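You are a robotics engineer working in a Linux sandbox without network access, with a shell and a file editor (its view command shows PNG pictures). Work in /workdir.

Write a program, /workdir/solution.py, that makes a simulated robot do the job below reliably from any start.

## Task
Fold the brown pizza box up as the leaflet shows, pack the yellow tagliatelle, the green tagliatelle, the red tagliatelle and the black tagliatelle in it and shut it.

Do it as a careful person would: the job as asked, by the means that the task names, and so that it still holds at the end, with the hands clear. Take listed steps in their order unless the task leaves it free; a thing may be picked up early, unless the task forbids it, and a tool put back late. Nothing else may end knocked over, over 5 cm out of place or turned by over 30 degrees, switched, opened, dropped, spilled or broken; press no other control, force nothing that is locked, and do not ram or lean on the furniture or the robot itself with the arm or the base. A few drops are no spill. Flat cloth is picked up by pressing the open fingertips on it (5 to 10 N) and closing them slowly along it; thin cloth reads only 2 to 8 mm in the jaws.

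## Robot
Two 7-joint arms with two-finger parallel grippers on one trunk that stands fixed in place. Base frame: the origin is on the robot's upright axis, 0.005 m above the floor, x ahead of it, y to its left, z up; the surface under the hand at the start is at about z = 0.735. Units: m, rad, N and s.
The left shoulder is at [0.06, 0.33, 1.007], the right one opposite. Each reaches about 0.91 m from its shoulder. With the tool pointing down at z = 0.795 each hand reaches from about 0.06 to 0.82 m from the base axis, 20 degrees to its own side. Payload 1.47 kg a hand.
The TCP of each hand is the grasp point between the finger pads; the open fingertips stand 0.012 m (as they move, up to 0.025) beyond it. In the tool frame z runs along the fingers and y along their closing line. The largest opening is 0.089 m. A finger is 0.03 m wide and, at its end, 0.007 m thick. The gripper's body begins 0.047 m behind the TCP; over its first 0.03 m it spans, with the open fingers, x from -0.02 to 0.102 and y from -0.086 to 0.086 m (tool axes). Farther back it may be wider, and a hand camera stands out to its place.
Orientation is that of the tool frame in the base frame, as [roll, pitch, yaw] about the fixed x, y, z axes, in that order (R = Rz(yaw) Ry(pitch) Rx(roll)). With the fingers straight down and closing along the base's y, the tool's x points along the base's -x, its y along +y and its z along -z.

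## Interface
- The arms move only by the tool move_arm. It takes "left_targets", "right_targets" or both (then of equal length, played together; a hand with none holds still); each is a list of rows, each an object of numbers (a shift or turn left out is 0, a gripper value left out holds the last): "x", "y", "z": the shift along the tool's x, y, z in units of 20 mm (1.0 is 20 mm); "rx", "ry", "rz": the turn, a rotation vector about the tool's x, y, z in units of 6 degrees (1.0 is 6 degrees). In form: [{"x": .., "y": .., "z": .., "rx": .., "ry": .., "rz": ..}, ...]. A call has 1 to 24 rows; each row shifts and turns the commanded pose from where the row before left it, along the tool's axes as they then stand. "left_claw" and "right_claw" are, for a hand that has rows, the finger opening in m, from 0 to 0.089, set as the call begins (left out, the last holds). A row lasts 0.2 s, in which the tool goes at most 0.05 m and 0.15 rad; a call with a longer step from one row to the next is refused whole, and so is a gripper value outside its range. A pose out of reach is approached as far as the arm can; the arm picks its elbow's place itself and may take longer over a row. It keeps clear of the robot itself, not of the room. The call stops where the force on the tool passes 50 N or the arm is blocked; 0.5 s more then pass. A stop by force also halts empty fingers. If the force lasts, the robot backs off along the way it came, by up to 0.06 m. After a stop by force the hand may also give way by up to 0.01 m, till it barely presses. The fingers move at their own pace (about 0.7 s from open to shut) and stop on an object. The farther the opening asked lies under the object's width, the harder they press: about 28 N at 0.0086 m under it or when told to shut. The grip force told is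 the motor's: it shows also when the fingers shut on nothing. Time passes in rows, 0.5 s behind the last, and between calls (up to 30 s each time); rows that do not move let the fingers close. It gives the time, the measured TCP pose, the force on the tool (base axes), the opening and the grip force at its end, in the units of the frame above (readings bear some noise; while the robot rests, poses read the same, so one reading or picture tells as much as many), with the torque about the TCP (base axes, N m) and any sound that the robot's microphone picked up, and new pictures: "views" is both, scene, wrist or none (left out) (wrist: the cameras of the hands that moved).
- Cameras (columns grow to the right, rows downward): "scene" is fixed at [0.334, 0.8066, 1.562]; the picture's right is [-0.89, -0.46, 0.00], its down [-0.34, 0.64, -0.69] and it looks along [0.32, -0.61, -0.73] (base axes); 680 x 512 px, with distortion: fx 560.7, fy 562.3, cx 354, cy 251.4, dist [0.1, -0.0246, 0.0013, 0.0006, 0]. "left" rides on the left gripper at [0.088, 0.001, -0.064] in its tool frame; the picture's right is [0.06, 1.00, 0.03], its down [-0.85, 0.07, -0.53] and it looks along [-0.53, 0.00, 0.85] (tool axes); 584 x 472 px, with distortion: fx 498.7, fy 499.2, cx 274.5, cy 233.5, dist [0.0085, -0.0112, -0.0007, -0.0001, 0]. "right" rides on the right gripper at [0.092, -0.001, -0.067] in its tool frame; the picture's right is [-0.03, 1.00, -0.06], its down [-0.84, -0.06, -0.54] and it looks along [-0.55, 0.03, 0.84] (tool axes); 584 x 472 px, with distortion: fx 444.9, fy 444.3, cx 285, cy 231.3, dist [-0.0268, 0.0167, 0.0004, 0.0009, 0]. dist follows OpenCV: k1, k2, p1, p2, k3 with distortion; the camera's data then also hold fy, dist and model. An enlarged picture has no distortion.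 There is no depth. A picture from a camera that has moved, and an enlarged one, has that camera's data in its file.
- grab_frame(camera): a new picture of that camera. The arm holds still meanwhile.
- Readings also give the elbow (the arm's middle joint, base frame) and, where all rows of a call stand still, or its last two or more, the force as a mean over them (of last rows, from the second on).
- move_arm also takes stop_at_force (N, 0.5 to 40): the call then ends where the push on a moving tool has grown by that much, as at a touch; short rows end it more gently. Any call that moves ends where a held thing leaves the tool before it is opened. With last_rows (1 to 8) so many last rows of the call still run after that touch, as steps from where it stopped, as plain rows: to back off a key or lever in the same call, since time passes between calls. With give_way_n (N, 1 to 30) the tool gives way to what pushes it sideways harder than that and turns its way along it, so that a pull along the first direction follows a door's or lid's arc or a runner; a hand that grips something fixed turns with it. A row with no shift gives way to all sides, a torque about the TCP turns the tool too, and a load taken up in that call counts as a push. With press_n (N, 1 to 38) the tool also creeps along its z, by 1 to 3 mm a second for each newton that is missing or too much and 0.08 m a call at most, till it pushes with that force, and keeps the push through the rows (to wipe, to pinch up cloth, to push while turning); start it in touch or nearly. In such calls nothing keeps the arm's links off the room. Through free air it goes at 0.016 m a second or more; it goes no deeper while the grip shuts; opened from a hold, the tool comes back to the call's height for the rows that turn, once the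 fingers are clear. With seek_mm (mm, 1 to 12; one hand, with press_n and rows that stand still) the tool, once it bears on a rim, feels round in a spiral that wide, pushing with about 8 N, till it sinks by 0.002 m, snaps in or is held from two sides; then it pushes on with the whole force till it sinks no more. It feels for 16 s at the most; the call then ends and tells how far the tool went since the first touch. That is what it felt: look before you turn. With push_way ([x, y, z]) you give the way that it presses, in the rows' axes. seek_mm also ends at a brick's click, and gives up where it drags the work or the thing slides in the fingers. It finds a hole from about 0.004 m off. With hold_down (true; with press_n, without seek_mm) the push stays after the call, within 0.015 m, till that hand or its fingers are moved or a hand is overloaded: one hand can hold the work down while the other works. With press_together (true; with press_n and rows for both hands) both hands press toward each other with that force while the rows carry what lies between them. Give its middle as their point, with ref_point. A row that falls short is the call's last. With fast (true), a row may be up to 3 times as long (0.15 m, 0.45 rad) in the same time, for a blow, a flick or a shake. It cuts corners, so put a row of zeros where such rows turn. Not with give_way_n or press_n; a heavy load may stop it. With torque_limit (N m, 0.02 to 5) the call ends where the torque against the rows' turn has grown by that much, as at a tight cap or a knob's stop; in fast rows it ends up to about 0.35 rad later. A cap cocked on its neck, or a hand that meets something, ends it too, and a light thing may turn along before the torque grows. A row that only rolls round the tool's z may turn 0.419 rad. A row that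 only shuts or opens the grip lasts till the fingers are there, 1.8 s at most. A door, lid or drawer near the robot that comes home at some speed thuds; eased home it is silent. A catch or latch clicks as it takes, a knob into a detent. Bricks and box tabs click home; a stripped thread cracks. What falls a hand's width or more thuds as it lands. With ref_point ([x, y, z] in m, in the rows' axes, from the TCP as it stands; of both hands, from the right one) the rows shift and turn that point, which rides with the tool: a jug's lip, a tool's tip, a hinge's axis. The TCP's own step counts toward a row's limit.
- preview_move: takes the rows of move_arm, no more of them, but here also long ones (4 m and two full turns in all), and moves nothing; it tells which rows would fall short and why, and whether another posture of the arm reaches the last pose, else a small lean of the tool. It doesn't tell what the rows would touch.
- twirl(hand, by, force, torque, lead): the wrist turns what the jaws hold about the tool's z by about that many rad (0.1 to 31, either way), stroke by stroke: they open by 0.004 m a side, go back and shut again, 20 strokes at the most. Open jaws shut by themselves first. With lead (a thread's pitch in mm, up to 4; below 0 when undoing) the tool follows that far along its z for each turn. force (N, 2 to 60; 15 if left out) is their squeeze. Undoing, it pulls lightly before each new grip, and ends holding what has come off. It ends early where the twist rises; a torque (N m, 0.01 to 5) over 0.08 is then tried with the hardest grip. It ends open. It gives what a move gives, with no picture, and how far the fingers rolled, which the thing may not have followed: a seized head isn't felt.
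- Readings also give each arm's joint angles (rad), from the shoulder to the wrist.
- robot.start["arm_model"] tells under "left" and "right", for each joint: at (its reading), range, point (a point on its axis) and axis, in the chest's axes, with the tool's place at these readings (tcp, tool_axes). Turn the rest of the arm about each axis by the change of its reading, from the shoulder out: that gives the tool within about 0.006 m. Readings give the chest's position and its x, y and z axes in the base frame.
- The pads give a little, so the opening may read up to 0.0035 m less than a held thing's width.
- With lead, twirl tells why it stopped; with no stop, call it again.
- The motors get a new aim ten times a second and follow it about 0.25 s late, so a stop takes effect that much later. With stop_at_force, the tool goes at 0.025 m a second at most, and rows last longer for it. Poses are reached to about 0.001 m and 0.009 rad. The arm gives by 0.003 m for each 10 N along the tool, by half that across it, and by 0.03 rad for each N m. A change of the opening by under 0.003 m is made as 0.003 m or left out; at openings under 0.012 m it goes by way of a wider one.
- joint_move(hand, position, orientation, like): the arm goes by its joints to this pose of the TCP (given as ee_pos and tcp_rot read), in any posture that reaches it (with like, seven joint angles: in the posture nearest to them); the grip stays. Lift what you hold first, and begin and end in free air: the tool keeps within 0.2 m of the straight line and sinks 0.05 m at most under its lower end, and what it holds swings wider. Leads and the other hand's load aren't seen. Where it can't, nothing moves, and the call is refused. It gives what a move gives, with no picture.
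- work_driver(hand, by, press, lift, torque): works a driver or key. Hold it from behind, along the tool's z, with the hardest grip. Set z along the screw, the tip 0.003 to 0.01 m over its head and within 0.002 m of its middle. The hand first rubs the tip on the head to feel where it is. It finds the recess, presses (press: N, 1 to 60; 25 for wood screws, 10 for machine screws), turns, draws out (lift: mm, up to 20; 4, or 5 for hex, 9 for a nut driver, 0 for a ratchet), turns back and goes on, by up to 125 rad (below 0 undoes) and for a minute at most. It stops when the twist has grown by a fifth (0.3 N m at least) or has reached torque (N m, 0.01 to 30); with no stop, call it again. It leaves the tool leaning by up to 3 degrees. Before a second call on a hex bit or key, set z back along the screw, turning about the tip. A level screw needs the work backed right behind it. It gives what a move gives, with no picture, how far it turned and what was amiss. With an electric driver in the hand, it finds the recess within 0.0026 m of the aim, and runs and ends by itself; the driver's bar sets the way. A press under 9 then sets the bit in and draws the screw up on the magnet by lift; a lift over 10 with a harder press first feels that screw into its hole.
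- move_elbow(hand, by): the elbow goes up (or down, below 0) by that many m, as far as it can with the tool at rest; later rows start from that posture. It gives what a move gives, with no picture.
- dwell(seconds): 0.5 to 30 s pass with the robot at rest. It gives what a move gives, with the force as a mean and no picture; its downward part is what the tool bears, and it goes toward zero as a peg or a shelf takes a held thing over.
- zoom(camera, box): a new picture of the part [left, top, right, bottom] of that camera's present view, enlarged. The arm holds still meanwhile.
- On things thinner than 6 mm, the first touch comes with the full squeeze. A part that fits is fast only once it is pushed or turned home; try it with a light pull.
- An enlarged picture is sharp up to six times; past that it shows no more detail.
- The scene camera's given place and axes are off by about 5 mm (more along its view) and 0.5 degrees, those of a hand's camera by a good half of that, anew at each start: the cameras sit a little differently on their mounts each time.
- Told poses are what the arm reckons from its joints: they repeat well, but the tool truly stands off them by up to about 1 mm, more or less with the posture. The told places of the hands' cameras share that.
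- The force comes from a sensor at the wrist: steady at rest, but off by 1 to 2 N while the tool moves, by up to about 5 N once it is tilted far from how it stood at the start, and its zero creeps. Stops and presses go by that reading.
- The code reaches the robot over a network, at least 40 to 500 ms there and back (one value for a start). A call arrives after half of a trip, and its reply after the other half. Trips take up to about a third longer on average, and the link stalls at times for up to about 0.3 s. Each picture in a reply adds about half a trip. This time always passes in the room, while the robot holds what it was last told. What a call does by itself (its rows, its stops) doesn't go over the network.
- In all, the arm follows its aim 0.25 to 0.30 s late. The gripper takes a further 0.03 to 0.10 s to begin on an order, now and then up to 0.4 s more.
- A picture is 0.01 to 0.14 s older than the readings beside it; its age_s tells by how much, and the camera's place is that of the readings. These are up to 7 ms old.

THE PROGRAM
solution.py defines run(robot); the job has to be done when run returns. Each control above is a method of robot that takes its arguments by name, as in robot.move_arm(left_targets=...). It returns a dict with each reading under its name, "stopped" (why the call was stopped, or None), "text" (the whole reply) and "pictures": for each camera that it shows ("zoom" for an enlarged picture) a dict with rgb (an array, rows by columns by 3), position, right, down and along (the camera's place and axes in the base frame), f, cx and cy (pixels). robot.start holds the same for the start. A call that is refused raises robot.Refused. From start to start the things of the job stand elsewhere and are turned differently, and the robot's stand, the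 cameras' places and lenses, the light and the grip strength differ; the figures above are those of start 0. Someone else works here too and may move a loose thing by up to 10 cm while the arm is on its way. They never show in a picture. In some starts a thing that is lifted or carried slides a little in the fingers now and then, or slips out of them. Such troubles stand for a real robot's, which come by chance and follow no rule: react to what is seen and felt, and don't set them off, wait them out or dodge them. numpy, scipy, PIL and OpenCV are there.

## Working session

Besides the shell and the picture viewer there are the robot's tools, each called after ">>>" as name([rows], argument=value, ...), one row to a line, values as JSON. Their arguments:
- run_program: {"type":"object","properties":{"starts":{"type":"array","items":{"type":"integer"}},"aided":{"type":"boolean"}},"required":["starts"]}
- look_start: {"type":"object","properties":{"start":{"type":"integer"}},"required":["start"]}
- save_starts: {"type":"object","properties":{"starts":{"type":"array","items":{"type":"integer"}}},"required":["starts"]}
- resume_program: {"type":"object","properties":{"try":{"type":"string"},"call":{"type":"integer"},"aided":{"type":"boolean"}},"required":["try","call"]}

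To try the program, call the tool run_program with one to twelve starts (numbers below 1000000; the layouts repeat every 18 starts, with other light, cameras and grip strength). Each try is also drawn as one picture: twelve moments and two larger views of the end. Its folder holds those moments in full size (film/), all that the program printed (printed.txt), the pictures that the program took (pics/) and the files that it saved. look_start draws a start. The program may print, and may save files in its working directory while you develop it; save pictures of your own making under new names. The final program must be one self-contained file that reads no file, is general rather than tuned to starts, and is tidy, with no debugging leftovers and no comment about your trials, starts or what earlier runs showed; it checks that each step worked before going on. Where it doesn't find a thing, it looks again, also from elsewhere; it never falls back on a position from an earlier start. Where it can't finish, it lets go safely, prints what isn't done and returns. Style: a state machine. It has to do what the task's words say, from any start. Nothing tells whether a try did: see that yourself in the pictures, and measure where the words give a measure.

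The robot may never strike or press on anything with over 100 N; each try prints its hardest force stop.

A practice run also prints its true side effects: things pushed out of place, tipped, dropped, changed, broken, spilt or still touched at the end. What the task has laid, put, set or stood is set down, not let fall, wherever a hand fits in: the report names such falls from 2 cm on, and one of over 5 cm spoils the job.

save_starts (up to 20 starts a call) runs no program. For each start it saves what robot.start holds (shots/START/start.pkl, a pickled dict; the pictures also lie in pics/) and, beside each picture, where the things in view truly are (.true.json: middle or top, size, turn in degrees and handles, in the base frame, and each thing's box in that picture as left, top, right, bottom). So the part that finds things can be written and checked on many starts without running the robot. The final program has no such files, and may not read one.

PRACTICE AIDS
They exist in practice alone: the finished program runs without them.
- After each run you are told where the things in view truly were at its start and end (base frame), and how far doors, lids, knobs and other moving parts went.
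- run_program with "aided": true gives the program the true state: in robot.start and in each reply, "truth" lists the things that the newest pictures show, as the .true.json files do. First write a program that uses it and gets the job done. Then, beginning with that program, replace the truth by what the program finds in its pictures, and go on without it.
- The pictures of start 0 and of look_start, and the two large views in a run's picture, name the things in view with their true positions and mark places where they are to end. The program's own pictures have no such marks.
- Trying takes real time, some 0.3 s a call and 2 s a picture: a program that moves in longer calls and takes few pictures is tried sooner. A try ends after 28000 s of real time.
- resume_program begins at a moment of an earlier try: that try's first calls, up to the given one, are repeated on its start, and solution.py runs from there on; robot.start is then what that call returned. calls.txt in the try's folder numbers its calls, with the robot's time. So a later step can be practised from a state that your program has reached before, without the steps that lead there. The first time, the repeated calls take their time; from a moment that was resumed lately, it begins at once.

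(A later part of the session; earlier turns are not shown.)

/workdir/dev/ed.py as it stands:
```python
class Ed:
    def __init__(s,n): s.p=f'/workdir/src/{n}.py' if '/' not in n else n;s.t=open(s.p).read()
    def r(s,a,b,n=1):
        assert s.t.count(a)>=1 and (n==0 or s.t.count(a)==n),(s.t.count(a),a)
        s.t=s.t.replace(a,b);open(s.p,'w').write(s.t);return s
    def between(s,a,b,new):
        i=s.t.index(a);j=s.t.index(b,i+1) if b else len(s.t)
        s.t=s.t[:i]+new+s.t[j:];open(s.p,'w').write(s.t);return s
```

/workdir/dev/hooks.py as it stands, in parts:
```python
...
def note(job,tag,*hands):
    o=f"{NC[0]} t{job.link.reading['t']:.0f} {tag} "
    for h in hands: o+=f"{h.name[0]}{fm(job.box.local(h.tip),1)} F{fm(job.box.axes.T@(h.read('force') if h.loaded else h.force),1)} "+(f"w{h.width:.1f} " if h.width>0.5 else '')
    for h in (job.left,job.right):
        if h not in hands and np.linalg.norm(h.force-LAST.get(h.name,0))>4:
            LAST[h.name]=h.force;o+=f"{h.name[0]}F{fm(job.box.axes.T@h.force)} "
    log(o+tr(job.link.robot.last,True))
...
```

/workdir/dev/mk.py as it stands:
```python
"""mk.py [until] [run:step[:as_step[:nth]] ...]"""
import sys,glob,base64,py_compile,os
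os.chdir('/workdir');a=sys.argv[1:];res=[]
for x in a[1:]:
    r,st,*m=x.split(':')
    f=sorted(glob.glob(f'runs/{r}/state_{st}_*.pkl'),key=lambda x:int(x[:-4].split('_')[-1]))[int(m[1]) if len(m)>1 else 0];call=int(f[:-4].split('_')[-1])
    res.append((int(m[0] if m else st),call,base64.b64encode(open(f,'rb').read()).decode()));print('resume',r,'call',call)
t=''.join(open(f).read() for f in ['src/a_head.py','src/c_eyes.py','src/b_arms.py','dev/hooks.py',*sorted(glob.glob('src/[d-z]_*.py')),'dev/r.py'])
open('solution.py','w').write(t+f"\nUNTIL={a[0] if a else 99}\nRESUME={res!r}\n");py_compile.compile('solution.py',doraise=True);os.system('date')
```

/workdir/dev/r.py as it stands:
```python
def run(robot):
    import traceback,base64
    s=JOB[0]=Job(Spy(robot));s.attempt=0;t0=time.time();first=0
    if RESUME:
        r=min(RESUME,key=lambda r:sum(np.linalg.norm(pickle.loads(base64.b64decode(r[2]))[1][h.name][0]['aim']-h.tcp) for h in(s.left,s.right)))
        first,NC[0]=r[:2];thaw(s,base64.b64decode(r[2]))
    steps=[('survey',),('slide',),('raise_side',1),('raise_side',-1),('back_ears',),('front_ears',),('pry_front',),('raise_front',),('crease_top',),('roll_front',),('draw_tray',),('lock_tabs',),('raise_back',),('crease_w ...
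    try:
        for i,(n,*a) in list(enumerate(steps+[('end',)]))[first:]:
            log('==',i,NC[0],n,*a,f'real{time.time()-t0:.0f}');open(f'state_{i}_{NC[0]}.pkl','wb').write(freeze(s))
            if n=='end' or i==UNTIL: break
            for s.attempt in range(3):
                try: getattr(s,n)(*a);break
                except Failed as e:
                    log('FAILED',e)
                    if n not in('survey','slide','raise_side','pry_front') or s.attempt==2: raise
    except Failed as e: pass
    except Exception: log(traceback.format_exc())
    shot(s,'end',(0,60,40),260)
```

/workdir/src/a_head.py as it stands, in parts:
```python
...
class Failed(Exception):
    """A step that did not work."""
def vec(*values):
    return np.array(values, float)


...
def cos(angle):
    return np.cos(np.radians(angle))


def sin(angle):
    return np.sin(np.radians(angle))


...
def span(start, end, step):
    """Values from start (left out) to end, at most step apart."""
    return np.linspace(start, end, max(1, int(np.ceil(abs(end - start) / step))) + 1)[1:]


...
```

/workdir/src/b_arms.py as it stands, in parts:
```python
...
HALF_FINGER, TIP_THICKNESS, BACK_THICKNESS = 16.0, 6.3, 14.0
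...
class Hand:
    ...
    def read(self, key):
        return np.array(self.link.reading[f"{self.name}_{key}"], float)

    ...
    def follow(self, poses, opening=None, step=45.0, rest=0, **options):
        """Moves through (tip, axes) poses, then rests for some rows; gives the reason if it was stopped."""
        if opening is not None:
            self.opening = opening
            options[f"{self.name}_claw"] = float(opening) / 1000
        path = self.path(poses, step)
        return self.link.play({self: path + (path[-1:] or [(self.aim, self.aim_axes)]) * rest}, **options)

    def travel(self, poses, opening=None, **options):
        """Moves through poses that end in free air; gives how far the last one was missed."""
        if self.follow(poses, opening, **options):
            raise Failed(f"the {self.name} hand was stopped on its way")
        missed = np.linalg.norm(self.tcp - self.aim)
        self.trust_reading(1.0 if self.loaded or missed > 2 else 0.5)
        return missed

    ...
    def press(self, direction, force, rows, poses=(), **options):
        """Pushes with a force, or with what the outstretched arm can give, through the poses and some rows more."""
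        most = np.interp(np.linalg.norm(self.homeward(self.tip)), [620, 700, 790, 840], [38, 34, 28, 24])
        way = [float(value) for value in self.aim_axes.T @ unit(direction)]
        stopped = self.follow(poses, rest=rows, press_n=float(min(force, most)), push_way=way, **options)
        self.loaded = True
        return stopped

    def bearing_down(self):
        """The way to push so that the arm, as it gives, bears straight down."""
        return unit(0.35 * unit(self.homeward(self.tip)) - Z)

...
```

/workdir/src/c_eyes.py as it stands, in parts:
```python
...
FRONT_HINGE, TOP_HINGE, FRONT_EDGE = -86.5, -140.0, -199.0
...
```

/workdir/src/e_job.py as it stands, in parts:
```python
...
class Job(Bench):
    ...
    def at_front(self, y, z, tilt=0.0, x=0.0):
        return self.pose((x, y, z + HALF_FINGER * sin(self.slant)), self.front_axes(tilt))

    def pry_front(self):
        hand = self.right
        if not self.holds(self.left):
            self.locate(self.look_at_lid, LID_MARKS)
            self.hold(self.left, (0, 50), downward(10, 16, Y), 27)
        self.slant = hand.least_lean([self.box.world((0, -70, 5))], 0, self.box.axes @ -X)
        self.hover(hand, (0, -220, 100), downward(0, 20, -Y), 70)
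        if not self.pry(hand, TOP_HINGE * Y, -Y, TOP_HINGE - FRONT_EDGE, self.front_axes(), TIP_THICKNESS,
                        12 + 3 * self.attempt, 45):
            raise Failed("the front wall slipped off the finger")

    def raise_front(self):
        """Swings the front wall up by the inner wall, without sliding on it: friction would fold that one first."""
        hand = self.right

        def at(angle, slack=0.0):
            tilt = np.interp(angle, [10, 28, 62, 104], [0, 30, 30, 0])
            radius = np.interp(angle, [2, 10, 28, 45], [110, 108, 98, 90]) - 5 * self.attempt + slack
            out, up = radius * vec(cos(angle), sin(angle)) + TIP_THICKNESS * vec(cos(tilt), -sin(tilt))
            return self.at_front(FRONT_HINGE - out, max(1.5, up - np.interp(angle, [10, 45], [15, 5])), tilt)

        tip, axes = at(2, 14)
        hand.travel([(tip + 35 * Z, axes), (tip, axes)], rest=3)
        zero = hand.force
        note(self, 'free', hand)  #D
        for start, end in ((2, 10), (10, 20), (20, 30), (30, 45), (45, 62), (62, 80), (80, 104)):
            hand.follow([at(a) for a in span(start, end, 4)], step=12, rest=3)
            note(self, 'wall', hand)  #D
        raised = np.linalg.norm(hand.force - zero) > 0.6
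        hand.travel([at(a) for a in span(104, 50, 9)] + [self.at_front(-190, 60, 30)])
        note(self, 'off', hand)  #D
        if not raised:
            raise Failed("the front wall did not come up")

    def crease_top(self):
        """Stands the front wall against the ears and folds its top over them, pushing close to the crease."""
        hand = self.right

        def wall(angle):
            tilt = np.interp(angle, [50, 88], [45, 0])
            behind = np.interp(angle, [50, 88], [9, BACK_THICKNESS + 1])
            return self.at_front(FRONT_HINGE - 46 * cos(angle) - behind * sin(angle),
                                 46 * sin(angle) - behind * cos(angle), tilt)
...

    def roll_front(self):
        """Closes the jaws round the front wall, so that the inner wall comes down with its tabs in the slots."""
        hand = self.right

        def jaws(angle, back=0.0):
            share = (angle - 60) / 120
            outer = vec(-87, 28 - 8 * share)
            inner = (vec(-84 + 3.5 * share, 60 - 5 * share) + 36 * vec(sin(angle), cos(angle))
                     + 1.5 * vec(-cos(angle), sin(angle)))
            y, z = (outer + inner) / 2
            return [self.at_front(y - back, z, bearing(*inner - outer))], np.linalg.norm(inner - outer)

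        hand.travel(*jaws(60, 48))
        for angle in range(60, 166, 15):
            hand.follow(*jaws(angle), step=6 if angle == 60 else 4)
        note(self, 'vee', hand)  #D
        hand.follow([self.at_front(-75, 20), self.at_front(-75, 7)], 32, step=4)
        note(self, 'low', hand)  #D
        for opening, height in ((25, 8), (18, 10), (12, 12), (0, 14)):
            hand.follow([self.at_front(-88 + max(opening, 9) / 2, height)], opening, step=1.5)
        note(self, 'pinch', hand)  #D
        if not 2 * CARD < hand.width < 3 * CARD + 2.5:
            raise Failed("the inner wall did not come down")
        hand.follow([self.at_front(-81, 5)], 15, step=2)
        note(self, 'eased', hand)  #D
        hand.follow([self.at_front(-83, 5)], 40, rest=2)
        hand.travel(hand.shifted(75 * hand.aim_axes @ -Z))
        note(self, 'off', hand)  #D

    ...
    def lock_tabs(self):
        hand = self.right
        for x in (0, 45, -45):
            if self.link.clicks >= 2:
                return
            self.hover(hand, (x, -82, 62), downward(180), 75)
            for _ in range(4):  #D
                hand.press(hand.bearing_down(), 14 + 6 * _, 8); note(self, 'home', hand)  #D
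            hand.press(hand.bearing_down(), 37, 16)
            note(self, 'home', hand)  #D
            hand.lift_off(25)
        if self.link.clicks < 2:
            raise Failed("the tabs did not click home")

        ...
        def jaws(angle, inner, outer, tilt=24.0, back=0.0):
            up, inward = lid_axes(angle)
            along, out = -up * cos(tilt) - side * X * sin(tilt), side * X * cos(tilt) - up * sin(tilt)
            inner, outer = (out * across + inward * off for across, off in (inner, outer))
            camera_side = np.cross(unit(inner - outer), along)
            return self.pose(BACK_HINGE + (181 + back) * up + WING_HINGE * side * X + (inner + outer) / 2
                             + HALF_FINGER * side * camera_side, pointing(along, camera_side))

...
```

>>> resume_program(try="036_start7", call=100, aided=true)

```text
start 7: the program ran to its end; ended at 311 s after 54 calls; force stops 1, the hardest at 55 N; side effects: gift box is still touched; picture: runs/041_start7/film.png
truly, at the start (base frame, m): brown pizza box middle [0.502, 0.117, 0.736], turned 21.0 degrees; tagliatelle middle [0.445, -0.412, 0.747], turned 85.0 degrees; brown pizza box inside top [0.501, 0.119, 0.737], turned 21.0 degrees; tagliatelle middle [0.543, -0.268, 0.747], turned 114.0 degrees; tagliatelle middle [0.523, -0.202, 0.747], turned -39.0 degrees; tagliatelle middle [0.42, -0.135, 0.747], turned 63.0 degrees; brown pizza box front wall middle [0.542, 0.011, 0.736], turned to -0.0 degrees (shut 90.0, open 0.0); brown pizza box wall top middle [0.553, -0.017, 0.736], turned to -0.0 degrees (shut 90.0, open 0.0); brown pizza box inner wall middle [0.563, -0.044, 0.736], turned to -0.0 degrees (shut 90.0, open 0.0); black salt vial middle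 [0.587, -0.449, 0.789], turned 49.0 degrees; brown pizza box right front ear middle [0.643, 0.05, 0.736], turned to -0.0 degrees (shut 90.0, open 0.0); brown pizza box left front ear middle [0.441, -0.027, 0.736], turned to -0.0 degrees (shut 90.0, open 0.0); brown pizza box right side middle [0.603, 0.156, 0.736], turned to -0.0 degrees (shut 90.0, open 0.0); brown pizza box left side middle [0.401, 0.078, 0.736], turned to -0.0 degrees (shut 90.0, open 0.0); red salt vial middle [0.484, -0.547, 0.789], turned 156.0 degrees; pizza box leaflet middle [0.828, 0.086, 0.867], turned -74.0 degrees
truly, at the end (base frame, m): brown pizza box middle [0.46, 0.138, 0.736], turned -3.0 degrees; tagliatelle middle [0.445, -0.412, 0.747], turned 85.0 degrees; brown pizza box inside top [0.46, 0.14, 0.737], turned -3.0 degrees; tagliatelle middle [0.543, -0.268, 0.747], turned 114.0 degrees; tagliatelle middle [0.523, -0.202, 0.747], turned -39.0 degrees; tagliatelle middle [0.42, -0.135, 0.747], turned 63.0 degrees; brown pizza box inner wall middle [0.456, 0.045, 0.797], turned to 69.9 degrees (shut 90.0, open 0.0); brown pizza box left back ear middle [0.409, 0.225, 0.766], turned to 87.5 degrees (shut 90.0, open 0.0); brown pizza box back wall middle [0.465, 0.252, 0.737], turned to 1.7 degrees (shut 90.0, open 0.0); brown pizza box right back ear middle [0.519, 0.22, 0.765], turned to 87.5 degrees (shut 90.0, open 0.0); brown pizza box wall top middle [0.455, 0.022, 0.783], turned to 30.5 degrees (shut 90.0, open 0.0); brown pizza box front wall middle [0.456, 0.037, 0.758], turned to 55.5 degrees (shut 90.0, open 0.0); brown pizza box left front ear middle [0.401, 0.055, 0.766], turned to 85.1 degrees (shut 90.0, open 0.0); brown pizza box right front ear middle [0.512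, 0.05, 0.765], turned to 84.6 degrees (shut 90.0, open 0.0); brown pizza box left side middle [0.376, 0.142, 0.762], turned to 83.1 degrees (shut 90.0, open 0.0); brown pizza box right side middle [0.545, 0.135, 0.763], turned to 83.8 degrees (shut 90.0, open 0.0)
truly, parts that move: brown pizza box front wall turns from 90 (shut) to 0 (open) degrees: -0 at the start, -0 to 98.2 on the way, 55.5 at the end; brown pizza box wall top turns from 90 (shut) to 0 (open) degrees: -0 at the start, -0.1 to 59.2 on the way, 30.5 at the end; brown pizza box inner wall turns from 90 (shut) to 0 (open) degrees: -0 at the start, -0 to 121.1 on the way, 69.9 at the end; brown pizza box right front ear turns from 90 (shut) to 0 (open) degrees: -0 at the start, -0 to 137.3 on the way, 84.6 at the end; brown pizza box left front ear turns from 90 (shut) to 0 (open) degrees: -0 at the start, -0 to 129.9 on the way, 85.1 at the end; brown pizza box right side turns from 90 (shut) to 0 (open) degrees: -0 at the start, -0 to 87.7 on the way, 83.8 at the end; brown pizza box left side turns from 90 (shut) to 0 (open) degrees: -0 at the start, -0 to 87.7 on the way, 83.1 at the end; brown pizza box left back ear turns from 90 (shut) to 0 (open) degrees: 88 at the start, 87.5 to 88 on the way, 87.5 at the end
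```

```bash
cd /workdir; cat runs/041_start7/log.txt
```

```text
== 6 100 pry_front real0
102 locate err(0.0 1.3)0.7 moved (0 -0) -0.1 sup35 c0.89
104 t226 hold l(-1.7 51.3 3.8) F(-3.4 2.8 29.6) rF(2 1 19) err(0.0 1.3)0.7 LBe=88 LFe=85 Ls=83 RBe=88 RFe=84 Rs=84 
109 t234 table r(-0.7 -210.6 0.0) F(0.3 0.6 0.5) lF(-3 2 30) err(0.7 1.5)-0.3 
110 t237 loaded r(-0.3 -200.4 -0.2) F(-2.0 -11.3 5.7) err(0.6 1.3)0.7 
111 t238 pry r(-0.5 -198.8 12.5) F(-0.1 -12.4 1.4) F=2 I=5 T=5 
112 t240 pry r(-0.4 -193.2 27.3) F(-1.4 -14.0 3.9) I=13 T=13 
113 t242 pry r(-0.4 -181.4 41.3) F(-2.1 -10.9 6.9) F=-0 I=19 T=30 
114 t243 off r(-1.7 -217.1 51.0) F(0.3 0.4 0.3) I=4 T=10 
== 7 114 raise_front real36
115 t245 free r(-0.6 -216.0 1.0) F(0.8 0.5 0.1) 
116 t247 wall r(0.4 -207.1 2.2) F(-1.8 -12.6 3.2) 
117 t249 wall r(1.3 -191.6 21.5) F(0.4 -4.7 2.1) F=4 I=13 T=23 
118 t251 wall r(0.6 -177.0 35.8) F(1.0 -2.6 0.5) F=14 
119 t253 wall r(0.7 -156.8 55.6) F(0.7 -3.1 1.0) F=29 I=15 T=27 
120 t255 wall r(0.5 -134.9 71.6) F(0.7 -2.4 1.2) F=47 T=25 
121 t257 wall r(0.7 -108.7 81.2) F(0.1 -1.5 1.2) F=69 I=11 T=21 
122 t260 wall r(0.5 -72.2 82.4) F(-0.4 -3.0 1.4) F=91 I=13 LFe=93 RFe=93 T=25 
123 t262 off r(0.3 -190.0 60.1) F(0.5 0.5 0.7) F=46 I=6 LFe=85 RFe=85 T=12 
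== 8 123 crease_top real60
125 t267 upright r(1.3 -101.1 47.7) F(-0.4 -0.3 3.2) err(0.5 1.2)-0.3 F=88 I=11 LFe=89 RFe=89 Rs=82 T=20 
126 t269 risen r(0.4 -88.2 71.3) F(0.3 -3.1 0.3) F=91 I=8 LFe=92 RFe=92 T=16 
127 t271 top r(0.6 -72.7 63.8) F(-3.0 -6.4 11.2) F=96 I=14 LFe=123 Ls=78 RFe=137 T=35 
128 t273 top r(0.4 -68.1 58.9) F(-6.4 -9.4 19.3) F=97 I=12 LFe=126 Ls=76 Rs=78 T=56 
129 t275 top r(0.3 -66.9 58.2) F(-10.6 -15.8 31.1) lF(0 3 27) I=8 LFe=130 Rs=76 T=59 
130 t278 released r(0.6 -164.6 80.0) F(0.2 0.6 1.0) F=55 I=6 LFe=85 Ls=75 RFe=84 T=30 
== 9 130 roll_front real80
   ! 139 stopped in row 1 (right hand): the force on the tool passed its limit at 55 N (the readings are from after the stop); the commanded pose is now the measured one
139 t289 vee r(2.3 -68.8 57.6) F(-0.3 -6.9 10.2) w22.3 lF(-1 2 5) err(0.7 1.9)0.7 F=92 I=39 LFe=108 Ls=83 RFe=107 Rs=83 T=50 
140 t293 low r(-3.2 -70.7 2.7) F(-0.3 2.1 2.5) w32.5 err(0.2 1.4)0.7 F=88 I=99 LFe=89 Ls=87 RFe=89 Rs=87 T=53 
   ! 141 stopped in row 2 (right hand): the held thing left the tool; the commanded pose is now the measured one
144 t300 pinch r(-1.3 -83.1 11.4) F(0.2 3.1 -4.9) w9.6 lF(1 -3 6) err(1.6 -0.9)0.7 tilt2 B=2 F=90 I=121 T=58 
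145 t302 eased r(1.6 -84.3 7.5) F(-0.5 -1.5 4.9) w14.3 lF(1 -1 2) err(2.3 -4.2)0.7 B=0 T=53 
147 t304 off r(0.6 -86.3 79.9) F(0.8 -1.7 0.1) w40.9 err(0.7 -26.9)-0.3 tilt16 B=16 F=82 I=90 T=33 
== 10 147 draw_tray real119
station (119 154 0) 1 -> (110 70 0) 0 cost 564 gap 60
FAILED the front wall is not in the jaws
```

```bash
cd /workdir; cp src/e_job.py tmp/e_job_041.py; cat > /tmp/e.py <<'EOF'
exec(open('/workdir/dev/ed.py').read())
j=Ed('e_job')
j.r("12 + 3 * self.attempt, 45):","8 + 2.5 * self.attempt, 50):")
j.between("    def raise_front","    def roll_front",'''    def raise_front(self):
        """Swings the front wall up against the ears by the inner wall, and folds its top over them."""
        hand = self.right

        def wall(angle, slack=0.0):
            tilt = np.interp(angle, [10, 28, 62, 100], [0, 30, 30, 0])
            radius = np.interp(angle, [2, 10, 28, 45], [110, 108, 98, 90]) - 5 * self.attempt + slack
            out, up = radius * vec(cos(angle), sin(angle)) + TIP_THICKNESS * vec(cos(tilt), -sin(tilt))
            return self.at_front(FRONT_HINGE - out, max(1.5, up - np.interp(angle, [10, 45], [15, 5])), tilt)

        def top(angle):
            corner = np.interp(angle, [70, 110], [-1, 0]) * TIP_THICKNESS
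            return self.at_front(FRONT_HINGE + corner + 35 * sin(angle), 56 + 35 * cos(angle))

        tip, axes = wall(2, 14)
        hand.travel([(tip + 35 * Z, axes), (tip, axes)])
        zero = hand.force
        note(self, 'free', hand)  #D
        for start, end in ((2, 10), (10, 30), (30, 100)):
            hand.follow([wall(a) for a in span(start, end, 4)], step=12)
            note(self, 'wall', hand)  #D
        for start, end in ((30, 60), (60, 80), (80, 100), (100, 120)):
            hand.follow([top(a) for a in span(start, end, 7)])
            note(self, 'top', hand)  #D
        folded = (hand.force - zero)[2] > 2
        hand.travel([top(a) for a in span(120, 20, 20)] + [self.at_front(-120, 85), self.at_front(-165, 80)], step=20)
        note(self, 'released', hand)  #D
        if not folded:
            raise Failed("the front wall did not come up")

''')
j.r("            hand.follow(*jaws(angle), step=6 if angle == 60 else 4)\n        note(self, 'vee', hand)  #D","            hand.follow(*jaws(angle), step=6 if angle == 60 else 4)\n            note(self, 'vee', hand)  #D")
Ed('/workdir/dev/r.py').r(",('crease_top',)","")
EOF
python3 /tmp/e.py; python3 dev/mk.py 11 036_start7:6 036_start4:6
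```

```text
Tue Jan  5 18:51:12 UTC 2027
resume 036_start7 call 100
resume 036_start4 call 92
```

>>> resume_program(try="036_start7", call=100, aided=true)

```text
start 7: the program ran to its end; ended at 318 s after 58 calls; force stops 0; side effects: none; picture: runs/042_start7/film.png
truly, at the start (base frame, m): brown pizza box middle [0.502, 0.117, 0.736], turned 21.0 degrees; tagliatelle middle [0.445, -0.412, 0.747], turned 85.0 degrees; brown pizza box inside top [0.501, 0.119, 0.737], turned 21.0 degrees; tagliatelle middle [0.543, -0.268, 0.747], turned 114.0 degrees; tagliatelle middle [0.523, -0.202, 0.747], turned -39.0 degrees; tagliatelle middle [0.42, -0.135, 0.747], turned 63.0 degrees; brown pizza box front wall middle [0.542, 0.011, 0.736], turned to -0.0 degrees (shut 90.0, open 0.0); brown pizza box wall top middle [0.553, -0.017, 0.736], turned to -0.0 degrees (shut 90.0, open 0.0); brown pizza box inner wall middle [0.563, -0.044, 0.736], turned to -0.0 degrees (shut 90.0, open 0.0); black salt vial middle [0.587, -0.449, 0.789], turned 49.0 degrees; brown pizza box right front ear middle [0.643, 0.05, 0.736], turned to -0.0 degrees (shut 90.0, open 0.0); brown pizza box left front ear middle [0.441, -0.027, 0.736], turned to -0.0 degrees (shut 90.0, open 0.0); brown pizza box right side middle [0.603, 0.156, 0.736], turned to -0.0 degrees (shut 90.0, open 0.0); brown pizza box left side middle [0.401, 0.078, 0.736], turned to -0.0 degrees (shut 90.0, open 0.0); red salt vial middle [0.484, -0.547, 0.789], turned 156.0 degrees; pizza box leaflet middle [0.828, 0.086, 0.867], turned -74.0 degrees
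truly, at the end (base frame, m): brown pizza box middle [0.446, 0.061, 0.736], turned -3.0 degrees; tagliatelle middle [0.445, -0.412, 0.747], turned 85.0 degrees; brown pizza box inside top [0.446, 0.063, 0.738], turned -3.0 degrees; tagliatelle middle [0.543, -0.268, 0.747], turned 114.0 degrees; tagliatelle middle [0.523, -0.202, 0.747], turned -39.0 degrees; tagliatelle middle [0.42, -0.135, 0.747], turned 63.0 degrees; brown pizza box wall top middle [0.441, -0.022, 0.789], turned to 89.6 degrees (shut 90.0, open 0.0); brown pizza box inner wall middle [0.441, -0.018, 0.763], turned to 89.6 degrees (shut 90.0, open 0.0); brown pizza box front wall middle [0.441, -0.026, 0.763], turned to 89.4 degrees (shut 90.0, open 0.0); brown pizza box right front ear middle [0.493, -0.025, 0.763], turned to 89.6 degrees (shut 90.0, open 0.0); brown pizza box left side middle [0.364, 0.066, 0.763], turned to 89.2 degrees (shut 90.0, open 0.0); brown pizza box right side middle [0.528, 0.056, 0.763], turned to 89.2 degrees (shut 90.0, open 0.0); brown pizza box left back ear middle [0.398, 0.148, 0.763], turned to 88.0 degrees (shut 90.0, open 0.0); brown pizza box right back ear middle [0.503, 0.142, 0.763], turned to 88.0 degrees (shut 90.0, open 0.0); brown pizza box left lid wing middle [0.362, 0.291, 0.736], turned to 0.0 degrees (shut 90.0, open 0.0); brown pizza box back wall middle [0.453, 0.174, 0.736], turned to -0.1 degrees (shut 90.0, open 0.0)
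truly, parts that move: brown pizza box front wall turns from 90 (shut) to 0 (open) degrees: -0 at the start, -0 to 90.7 on the way, 89.4 at the end; brown pizza box wall top turns from 90 (shut) to 0 (open) degrees: -0 at the start, -0.1 to 97.2 on the way, 89.6 at the end; brown pizza box inner wall turns from 90 (shut) to 0 (open) degrees: -0 at the start, -1 to 109.5 on the way, 89.6 at the end; brown pizza box right front ear turns from 90 (shut) to 0 (open) degrees: -0 at the start, -0 to 97.7 on the way, 89.6 at the end; brown pizza box left front ear turns from 90 (shut) to 0 (open) degrees: -0 at the start, -0 to 97.8 on the way, 89.6 at the end; brown pizza box right side turns from 90 (shut) to 0 (open) degrees: -0 at the start, -0 to 90.7 on the way, 89.2 at the end; brown pizza box left side turns from 90 (shut) to 0 (open) degrees: -0 at the start, -0 to 91 on the way, 89.2 at the end; brown pizza box left back ear turns from 90 (shut) to 0 (open) degrees: 88 at the start, 88 to 88 on the way, 88 at the end
```

```bash
cd /workdir; cat runs/042_start7/log.txt
```

```text
== 6 100 pry_front real0
102 locate err(0.0 1.3)0.7 moved (0 -0) -0.1 sup35 c0.89
104 t226 hold l(-1.5 50.9 4.0) F(-4.2 2.0 30.0) rF(2 1 19) err(0.0 1.3)0.7 LBe=88 LFe=85 Ls=83 RBe=88 RFe=84 Rs=84 
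109 t236 table r(-0.5 -210.7 -0.2) F(0.4 0.6 0.5) lF(-2 1 29) err(0.7 1.5)-0.3 
110 t238 loaded r(-0.9 -200.9 -0.2) F(-2.1 -7.2 4.0) err(0.6 1.2)0.7 
111 t240 pry r(-0.9 -199.1 14.6) F(-0.5 -8.2 0.9) F=4 I=4 T=4 
112 t242 pry r(-0.6 -193.8 30.4) F(-1.0 -11.2 2.9) F=6 I=10 T=11 
113 t244 pry r(-0.6 -181.3 46.0) F(-1.1 -8.2 3.9) F=4 I=15 T=31 
114 t246 off r(-1.3 -217.5 57.2) F(0.3 0.5 0.5) F=-0 I=-1 T=9 
== 7 114 raise_front real36
115 t247 free r(0.3 -215.9 1.3) F(0.4 0.2 0.7) 
116 t248 wall r(0.1 -208.0 1.0) F(-1.4 -11.9 1.8) 
117 t250 wall r(1.2 -181.1 36.4) F(0.8 -6.7 3.9) err(0.7 1.4)0.7 F=3 I=14 T=35 
118 t254 wall r(0.2 -78.1 84.1) F(-0.6 -1.5 2.5) F=64 I=10 T=62 
119 t256 top r(-0.1 -61.3 75.2) F(0.8 -0.2 4.1) F=73 LFe=86 RFe=87 T=72 
120 t257 top r(0.1 -54.5 66.5) F(-0.5 0.9 8.5) F=76 I=12 LFe=92 RFe=91 T=77 
121 t258 top r(0.0 -51.1 54.4) F(0.4 1.3 7.1) F=78 I=14 LFe=95 Ls=89 RFe=93 Rs=89 T=90 
122 t259 top r(-0.1 -50.3 49.6) F(-1.4 2.0 17.1) F=79 I=26 Ls=91 T=85 
123 t262 released r(-0.0 -165.4 79.4) F(0.2 0.6 0.8) F=37 I=9 LFe=85 Ls=83 RFe=85 Rs=84 T=44 
== 8 123 roll_front real56
125 t267 vee r(0.3 -72.4 53.7) F(0.3 -4.1 3.1) w61.7 F=81 I=12 LFe=88 RFe=88 T=56 
126 t268 vee r(0.4 -68.7 48.8) F(0.3 -1.4 3.1) w56.1 F=86 I=14 LFe=92 RFe=92 T=61 
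   ! 127 stopped in row 2 (right hand): the held thing left the tool; the commanded pose is now the measured one
127 t269 vee r(-0.7 -66.8 43.8) F(0.0 -0.2 3.2) w52.7 F=90 I=18 LFe=97 Ls=85 RFe=97 T=66 
128 t270 vee r(-0.4 -66.0 40.2) F(-0.5 -0.2 6.1) w47.7 I=24 Ls=87 Rs=87 T=72 
129 t271 vee r(-0.2 -68.0 34.0) F(-0.6 0.9 4.6) w39.7 LFe=92 Ls=89 RFe=92 Rs=89 T=90 
130 t272 vee r(0.1 -70.8 29.7) F(-2.8 -1.0 6.7) w32.9 F=88 I=33 LFe=90 RFe=90 T=97 
131 t274 vee r(0.3 -73.6 26.1) F(0.0 1.3 4.6) w26.0 I=51 T=96 
132 t275 vee r(0.4 -76.5 24.4) F(-0.9 2.7 5.2) w19.5 I=64 
133 t277 low r(-0.0 -73.3 8.7) F(0.4 2.4 3.7) w32.5 I=60 
137 t283 pinch r(-0.9 -81.5 9.2) F(2.1 7.3 -6.0) w9.3 err(-0.3 1.1)-0.3 F=90 I=110 T=71 
138 t285 eased r(0.3 -81.3 4.6) F(0.5 0.2 0.8) w15.2 I=102 T=77 
140 t287 off r(-0.8 -83.7 78.8) F(0.3 0.3 0.4) w40.3 
== 9 140 draw_tray real89
station (116 151 0) 1 -> (110 70 0) 0 cost 564 gap 60
149 locate err(0.4 1.0)0.6 moved (-0 -2) -0.1 sup35 c0.88
== 10 149 lock_tabs real109
   ! 151 heard: click, click
151 t306 home r(-0.9 -82.9 55.7) F(-2.4 -0.8 16.5) lF(0 -0 0) err(0.4 1.0)0.6 I=99 T=80 
152 t308 home r(-0.8 -82.6 55.4) F(-2.2 -1.3 22.4) I=96 T=83 
153 t310 home r(-0.7 -81.8 55.3) F(-2.4 -0.5 28.2) I=93 T=86 
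154 t313 home r(-0.7 -81.7 55.1) F(-3.5 -2.2 35.6) I=91 T=88 
155 t316 home r(-0.7 -81.7 55.0) F(-2.2 -1.9 39.9) 
== 11 156 raise_back real125
```

```bash
cd /workdir; cat > /tmp/e.py <<'EOF'
exec(open('/workdir/dev/ed.py').read())
j=Ed('e_job')
j.r("8 + 2.5 * self.attempt, 50):","8 + 2.5 * self.attempt, 63):")
j.r("[2, 10, 28, 45], [110, 108, 98, 90])","[2, 10, 28, 45, 100], [110, 108, 98, 90, 87])")
j.r("FRONT_HINGE + corner + 35 * sin(angle), 56 + 35 * cos(angle)","-88 + corner + 32 * sin(angle), 56 + 32 * cos(angle)")
j.between("        for start, end in ((2, 10)","        folded =",'''        hand.follow([wall(a) for a in span(2, 100, 4)], step=12)
        note(self, 'wall', hand)  #D
        hand.follow([top(a) for a in span(30, 114, 7)])
        note(self, 'top', hand)  #D
''')
j.r("[top(a) for a in span(120, 20, 20)] + [self.at_front(-120, 85), self.at_front(-165, 80)], step=20)","[top(80), top(40), self.at_front(-100, 112), self.at_front(-170, 112), self.at_front(-170, 80)], step=20)")
j.r("            note(self, 'vee', hand)  #D","        note(self, 'vee', hand)  #D")
j.between("            for _ in range(4):  #D","            hand.press(hand.bearing_down(), 37","")
j.r("-88 + max(opening, 9) / 2","-87 + max(opening, 9) / 2")
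EOF
python3 /tmp/e.py; python3 dev/mk.py 99 042_start7:11
```

```text
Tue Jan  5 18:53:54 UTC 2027
resume 042_start7 call 156
```

>>> resume_program(try="042_start7", call=156, aided=true)

```text
start 7: the program ran to its end; ended at 350 s after 22 calls; force stops 0; side effects: none; picture: runs/043_start7/film.png
truly, at the start (base frame, m): brown pizza box middle [0.502, 0.117, 0.736], turned 21.0 degrees; tagliatelle middle [0.445, -0.412, 0.747], turned 85.0 degrees; brown pizza box inside top [0.501, 0.119, 0.737], turned 21.0 degrees; tagliatelle middle [0.543, -0.268, 0.747], turned 114.0 degrees; tagliatelle middle [0.523, -0.202, 0.747], turned -39.0 degrees; tagliatelle middle [0.42, -0.135, 0.747], turned 63.0 degrees; brown pizza box front wall middle [0.542, 0.011, 0.736], turned to -0.0 degrees (shut 90.0, open 0.0); brown pizza box wall top middle [0.553, -0.017, 0.736], turned to -0.0 degrees (shut 90.0, open 0.0); brown pizza box inner wall middle [0.563, -0.044, 0.736], turned to -0.0 degrees (shut 90.0, open 0.0); black salt vial middle [0.587, -0.449, 0.789], turned 49.0 degrees; brown pizza box right front ear middle [0.643, 0.05, 0.736], turned to -0.0 degrees (shut 90.0, open 0.0); brown pizza box left front ear middle [0.441, -0.027, 0.736], turned to -0.0 degrees (shut 90.0, open 0.0); brown pizza box right side middle [0.603, 0.156, 0.736], turned to -0.0 degrees (shut 90.0, open 0.0); brown pizza box left side middle [0.401, 0.078, 0.736], turned to -0.0 degrees (shut 90.0, open 0.0); red salt vial middle [0.484, -0.547, 0.789], turned 156.0 degrees; pizza box leaflet middle [0.828, 0.086, 0.867], turned -74.0 degrees
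truly, at the end (base frame, m): brown pizza box middle [0.432, -0.056, 0.78], turned -2.0 degrees; brown pizza box inside top [0.433, -0.054, 0.781], turned -2.0 degrees; tagliatelle middle [0.543, -0.268, 0.747], turned 114.0 degrees; tagliatelle middle [0.523, -0.202, 0.747], turned -39.0 degrees; brown pizza box inner wall middle [0.43, -0.111, 0.844], turned to 90.6 degrees (shut 90.0, open 0.0); brown pizza box right side middle [0.515, -0.046, 0.803], turned to 89.2 degrees (shut 90.0, open 0.0); brown pizza box front wall middle [0.43, -0.117, 0.847], turned to 89.5 degrees (shut 90.0, open 0.0); brown pizza box left side middle [0.351, -0.039, 0.803], turned to 89.2 degrees (shut 90.0, open 0.0); brown pizza box right back ear middle [0.489, 0.028, 0.76], turned to 87.6 degrees (shut 90.0, open 0.0); brown pizza box left back ear middle [0.384, 0.033, 0.76], turned to 87.6 degrees (shut 90.0, open 0.0); brown pizza box back wall middle [0.437, 0.045, 0.736], turned to 31.3 degrees (shut 90.0, open 0.0); brown pizza box lid middle [0.441, 0.153, 0.736], turned to -0.7 degrees (shut 90.0, open 0.0); brown pizza box right lid wing middle [0.539, 0.152, 0.736], turned to 0.0 degrees (shut 90.0, open 0.0); brown pizza box left lid wing middle [0.344, 0.161, 0.736], turned to 0.0 degrees (shut 90.0, open 0.0); brown pizza box lid flap middle [0.446, 0.256, 0.736], turned to 1.4 degrees (shut 90.0, open 0.0); pizza box leaflet middle [0.828, 0.086, 0.867], turned -74.0 degrees
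truly, parts that move: brown pizza box front wall turns from 90 (shut) to 0 (open) degrees: -0 at the start, -0 to 90.7 on the way, 89.5 at the end; brown pizza box wall top turns from 90 (shut) to 0 (open) degrees: -0 at the start, -0.1 to 97.2 on the way, 88.6 at the end; brown pizza box inner wall turns from 90 (shut) to 0 (open) degrees: -0 at the start, -1 to 109.5 on the way, 90.6 at the end; brown pizza box right front ear turns from 90 (shut) to 0 (open) degrees: -0 at the start, -0 to 97.7 on the way, 89.6 at the end; brown pizza box left front ear turns from 90 (shut) to 0 (open) degrees: -0 at the start, -0 to 97.8 on the way, 89.6 at the end; brown pizza box right side turns from 90 (shut) to 0 (open) degrees: -0 at the start, -0 to 90.7 on the way, 89.2 at the end; brown pizza box left side turns from 90 (shut) to 0 (open) degrees: -0 at the start, -0 to 91 on the way, 89.2 at the end; brown pizza box left back ear turns from 90 (shut) to 0 (open) degrees: 88 at the start, 87.6 to 90 on the way, 87.6 at the end
```

```bash
cd /workdir; cat runs/043_start7/log.txt
```

```text
== 11 156 raise_back real0
158 locate err(0.4 0.4)0.6 moved (0 -0) 0.0 sup35 c0.88
165 t330 under l(-0.7 334.2 10.9) F(0.8 0.6 0.3) err(0.5 -2.6)0.6 tilt8 F=90 I=91 LBe=88 LFe=90 Ls=89 RBe=88 RFe=90 Rs=89 T=90 
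167 t337 back l(-0.4 47.3 228.9) F(0.5 0.5 0.5) r(0.1 -84.3 29.7) F(0.3 -0.6 1.1) w9.6 err(1.5 -1.6)-0.4 tilt1 B=90 LBe=90 Lid=13 Fl=3 
168 t341 rest l(0.5 358.2 114.6) F(0.6 0.7 0.5) r(0.1 -84.2 29.8) F(0.7 -0.0 1.1) w9.6 err(1.5 -1.6)-0.4 B=37 LBe=88 Lid=0 
== 12 170 crease_wing -1 real29
172 locate err(-13.9 -125.4)-7.9 moved (-13 -2) 9.5 sup0 c0.06
174 locate err(73.1 -169.7)29.9 moved (10 65) -28.3 sup5 c0.25
176 locate err(65.7 -172.0)28.0 moved (11 66) -26.4 sup6 c0.26
FAILED the box was lost from sight
```

```bash
cd /workdir; sed -n '12,20p' runs/043_start7/all.txt | cut -c1-140
```

```text
168 move_arm t341.1 l[16] (470 434 868) F(0.6 0.2 0.3) w0 q(0.4 0.5 -1.1 2.0 0.9 1.6 -1.1) box(447 59 736)-4 B=37 F=90 I=91 LBe=88 LFe=90 Ls
169 move_arm t342.2 r[1] (440 -23 789) F(0.6 0.1 1.0) w32 q(0.4 0.4 0.3 2.2 -0.2 0.6 0.9) box(447 59 736)-4 B=37 F=90 I=91 LBe=88 LFe=90 Ls=
170 move_arm t343.2 r[2] (439 -23 848) F(0.5 0.2 0.6) w32 q(0.4 0.2 0.3 2.1 -0.1 0.8 0.8) box(447 59 736)-4 F=90 I=91 LBe=88 LFe=90 Ls=89 Fl
171 move_arm t346.3 l[11] (416 81 979) F(1.0 0.3 0.2) w89 q(0.7 -0.4 -0.1 2.6 -0.1 0.4 0.1) box(432 -67 746)-2 tilt7 B=59 F=90 I=91 LBe=88 L
172 grab_frame tNone box(432 -67 746)-2 tilt7 B=59 F=90 I=91 LBe=88 Ls=89 Lid=3 Fl=2 RBe=88 RFe=90 Rs=89 T=89 taken
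173 move_arm t347.8 l[3] (418 80 1039) F(0.7 0.3 0.2) w89 q(0.7 -0.5 -0.1 2.5 -0.1 0.6 0.1) box(432 -61 771)-2 tilt24 B=31 F=90 I=91 LBe=88 
174 grab_frame tNone box(432 -58 776)-2 tilt28 B=31 F=90 I=91 LBe=88 LFe=90 Ls=89 RBe=88 RFe=90 Rs=89 T=89 taken
175 move_arm t349.4 l[3] (419 79 1099) F(0.7 0.2 0.3) w89 q(0.7 -0.5 -0.1 2.4 -0.1 0.8 0.1) box(432 -56 780)-2 tilt31 B=31 F=90 I=91 LBe=88 
176 grab_frame tNone box(432 -56 780)-2 tilt31 B=31 F=90 I=91 LBe=88 LFe=90 Ls=89 RBe=88 RFe=90 Rs=89 T=89 taken
```

```bash
cd /workdir; cat > /tmp/p.py <<'EOF'
import pickle,numpy as np,cv2,json,glob
L=pickle.load(open('tmp/layouts.pkl','rb'))
tiles=[];names={}
for k in range(18):
    l=L[k];im=np.full((230,400,3),255,np.uint8)
    P=lambda p:(int((600-p[1])*0.3),int((1000-p[0])*0.3))
    oth=dict(l['others'])
    for f in glob.glob(f'shots/{k}/pics/*.true.json')+glob.glob(f'shots/{(k-10)%18+100}/pics/*.true.json'):
        T=json.load(open(f));T=T if isinstance(T,list) else T.get('things',T.get('truth'))
        for t in T:
            if 'pizza box' in t['name'] and 'leaflet' not in t['name'] or 'taglia' in t['name'] or 'centre' not in t: continue
            oth[(t['name'],tuple(t['centre']))]=t['size']+[t['yaw']]
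    o,y=l['edge'];R=lambda a:np.array([[np.cos(np.radians(a)),-np.sin(np.radians(a))],[np.sin(np.radians(a)),np.cos(np.radians(a))]])
    cv2.line(im,P(o[:2]+R(y)@[0,-700]),P(o[:2]+R(y)@[0,600]),(0,150,0))
    o,y=l['box'];cv2.polylines(im,[np.array([P(o[:2]+R(y)@c) for c in[(-135,-143),(-78,-200),(78,-200),(135,-143),(122,280),(60,348),(-60,348),(-122,280)]])],True,(0,100,200))
    for n in l['nests']: cv2.circle(im,P(n),8,(0,200,200),-1)
    for (n,c),s in oth.items():
        c=np.array(c)*1000
        if 'leaflet' in n:
            if len(s)>3: cv2.polylines(im,[np.array([P(c[:2]+R(s[3])@(np.array(q)*s[:2]*500)) for q in[(-1,-1),(1,-1),(1,1),(-1,1)]])],True,(0,0,0))
        else:
            cv2.circle(im,P(c),max(3,int(s[0]*150)),(0,0,255),-1);cv2.putText(im,str(int(s[2]*1000)),P(c+[20,-20,0]),0,.35,(0,0,0));names[n]=s[2]
    cv2.putText(im,str(k),(3,14),0,.5,(0,0,0));cv2.rectangle(im,(0,0),(399,229),(128,128,128));tiles.append(im)
cv2.imwrite('tmp/lay.png',np.vstack([np.hstack(tiles[i:i+3]) for i in range(0,18,3)]));print(names)
EOF
python3 /tmp/p.py
```

```text
{'yellow salt vial': 0.11, 'chilli oil bottle': 0.202, 'pink salt vial': 0.11, 'pink salt rock': 0.108, 'herb oil bottle': 0.202, 'red salt vial': 0.11, 'tumbler': 0.092, 'black salt vial': 0.11, 'white salt vial': 0.11}
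```

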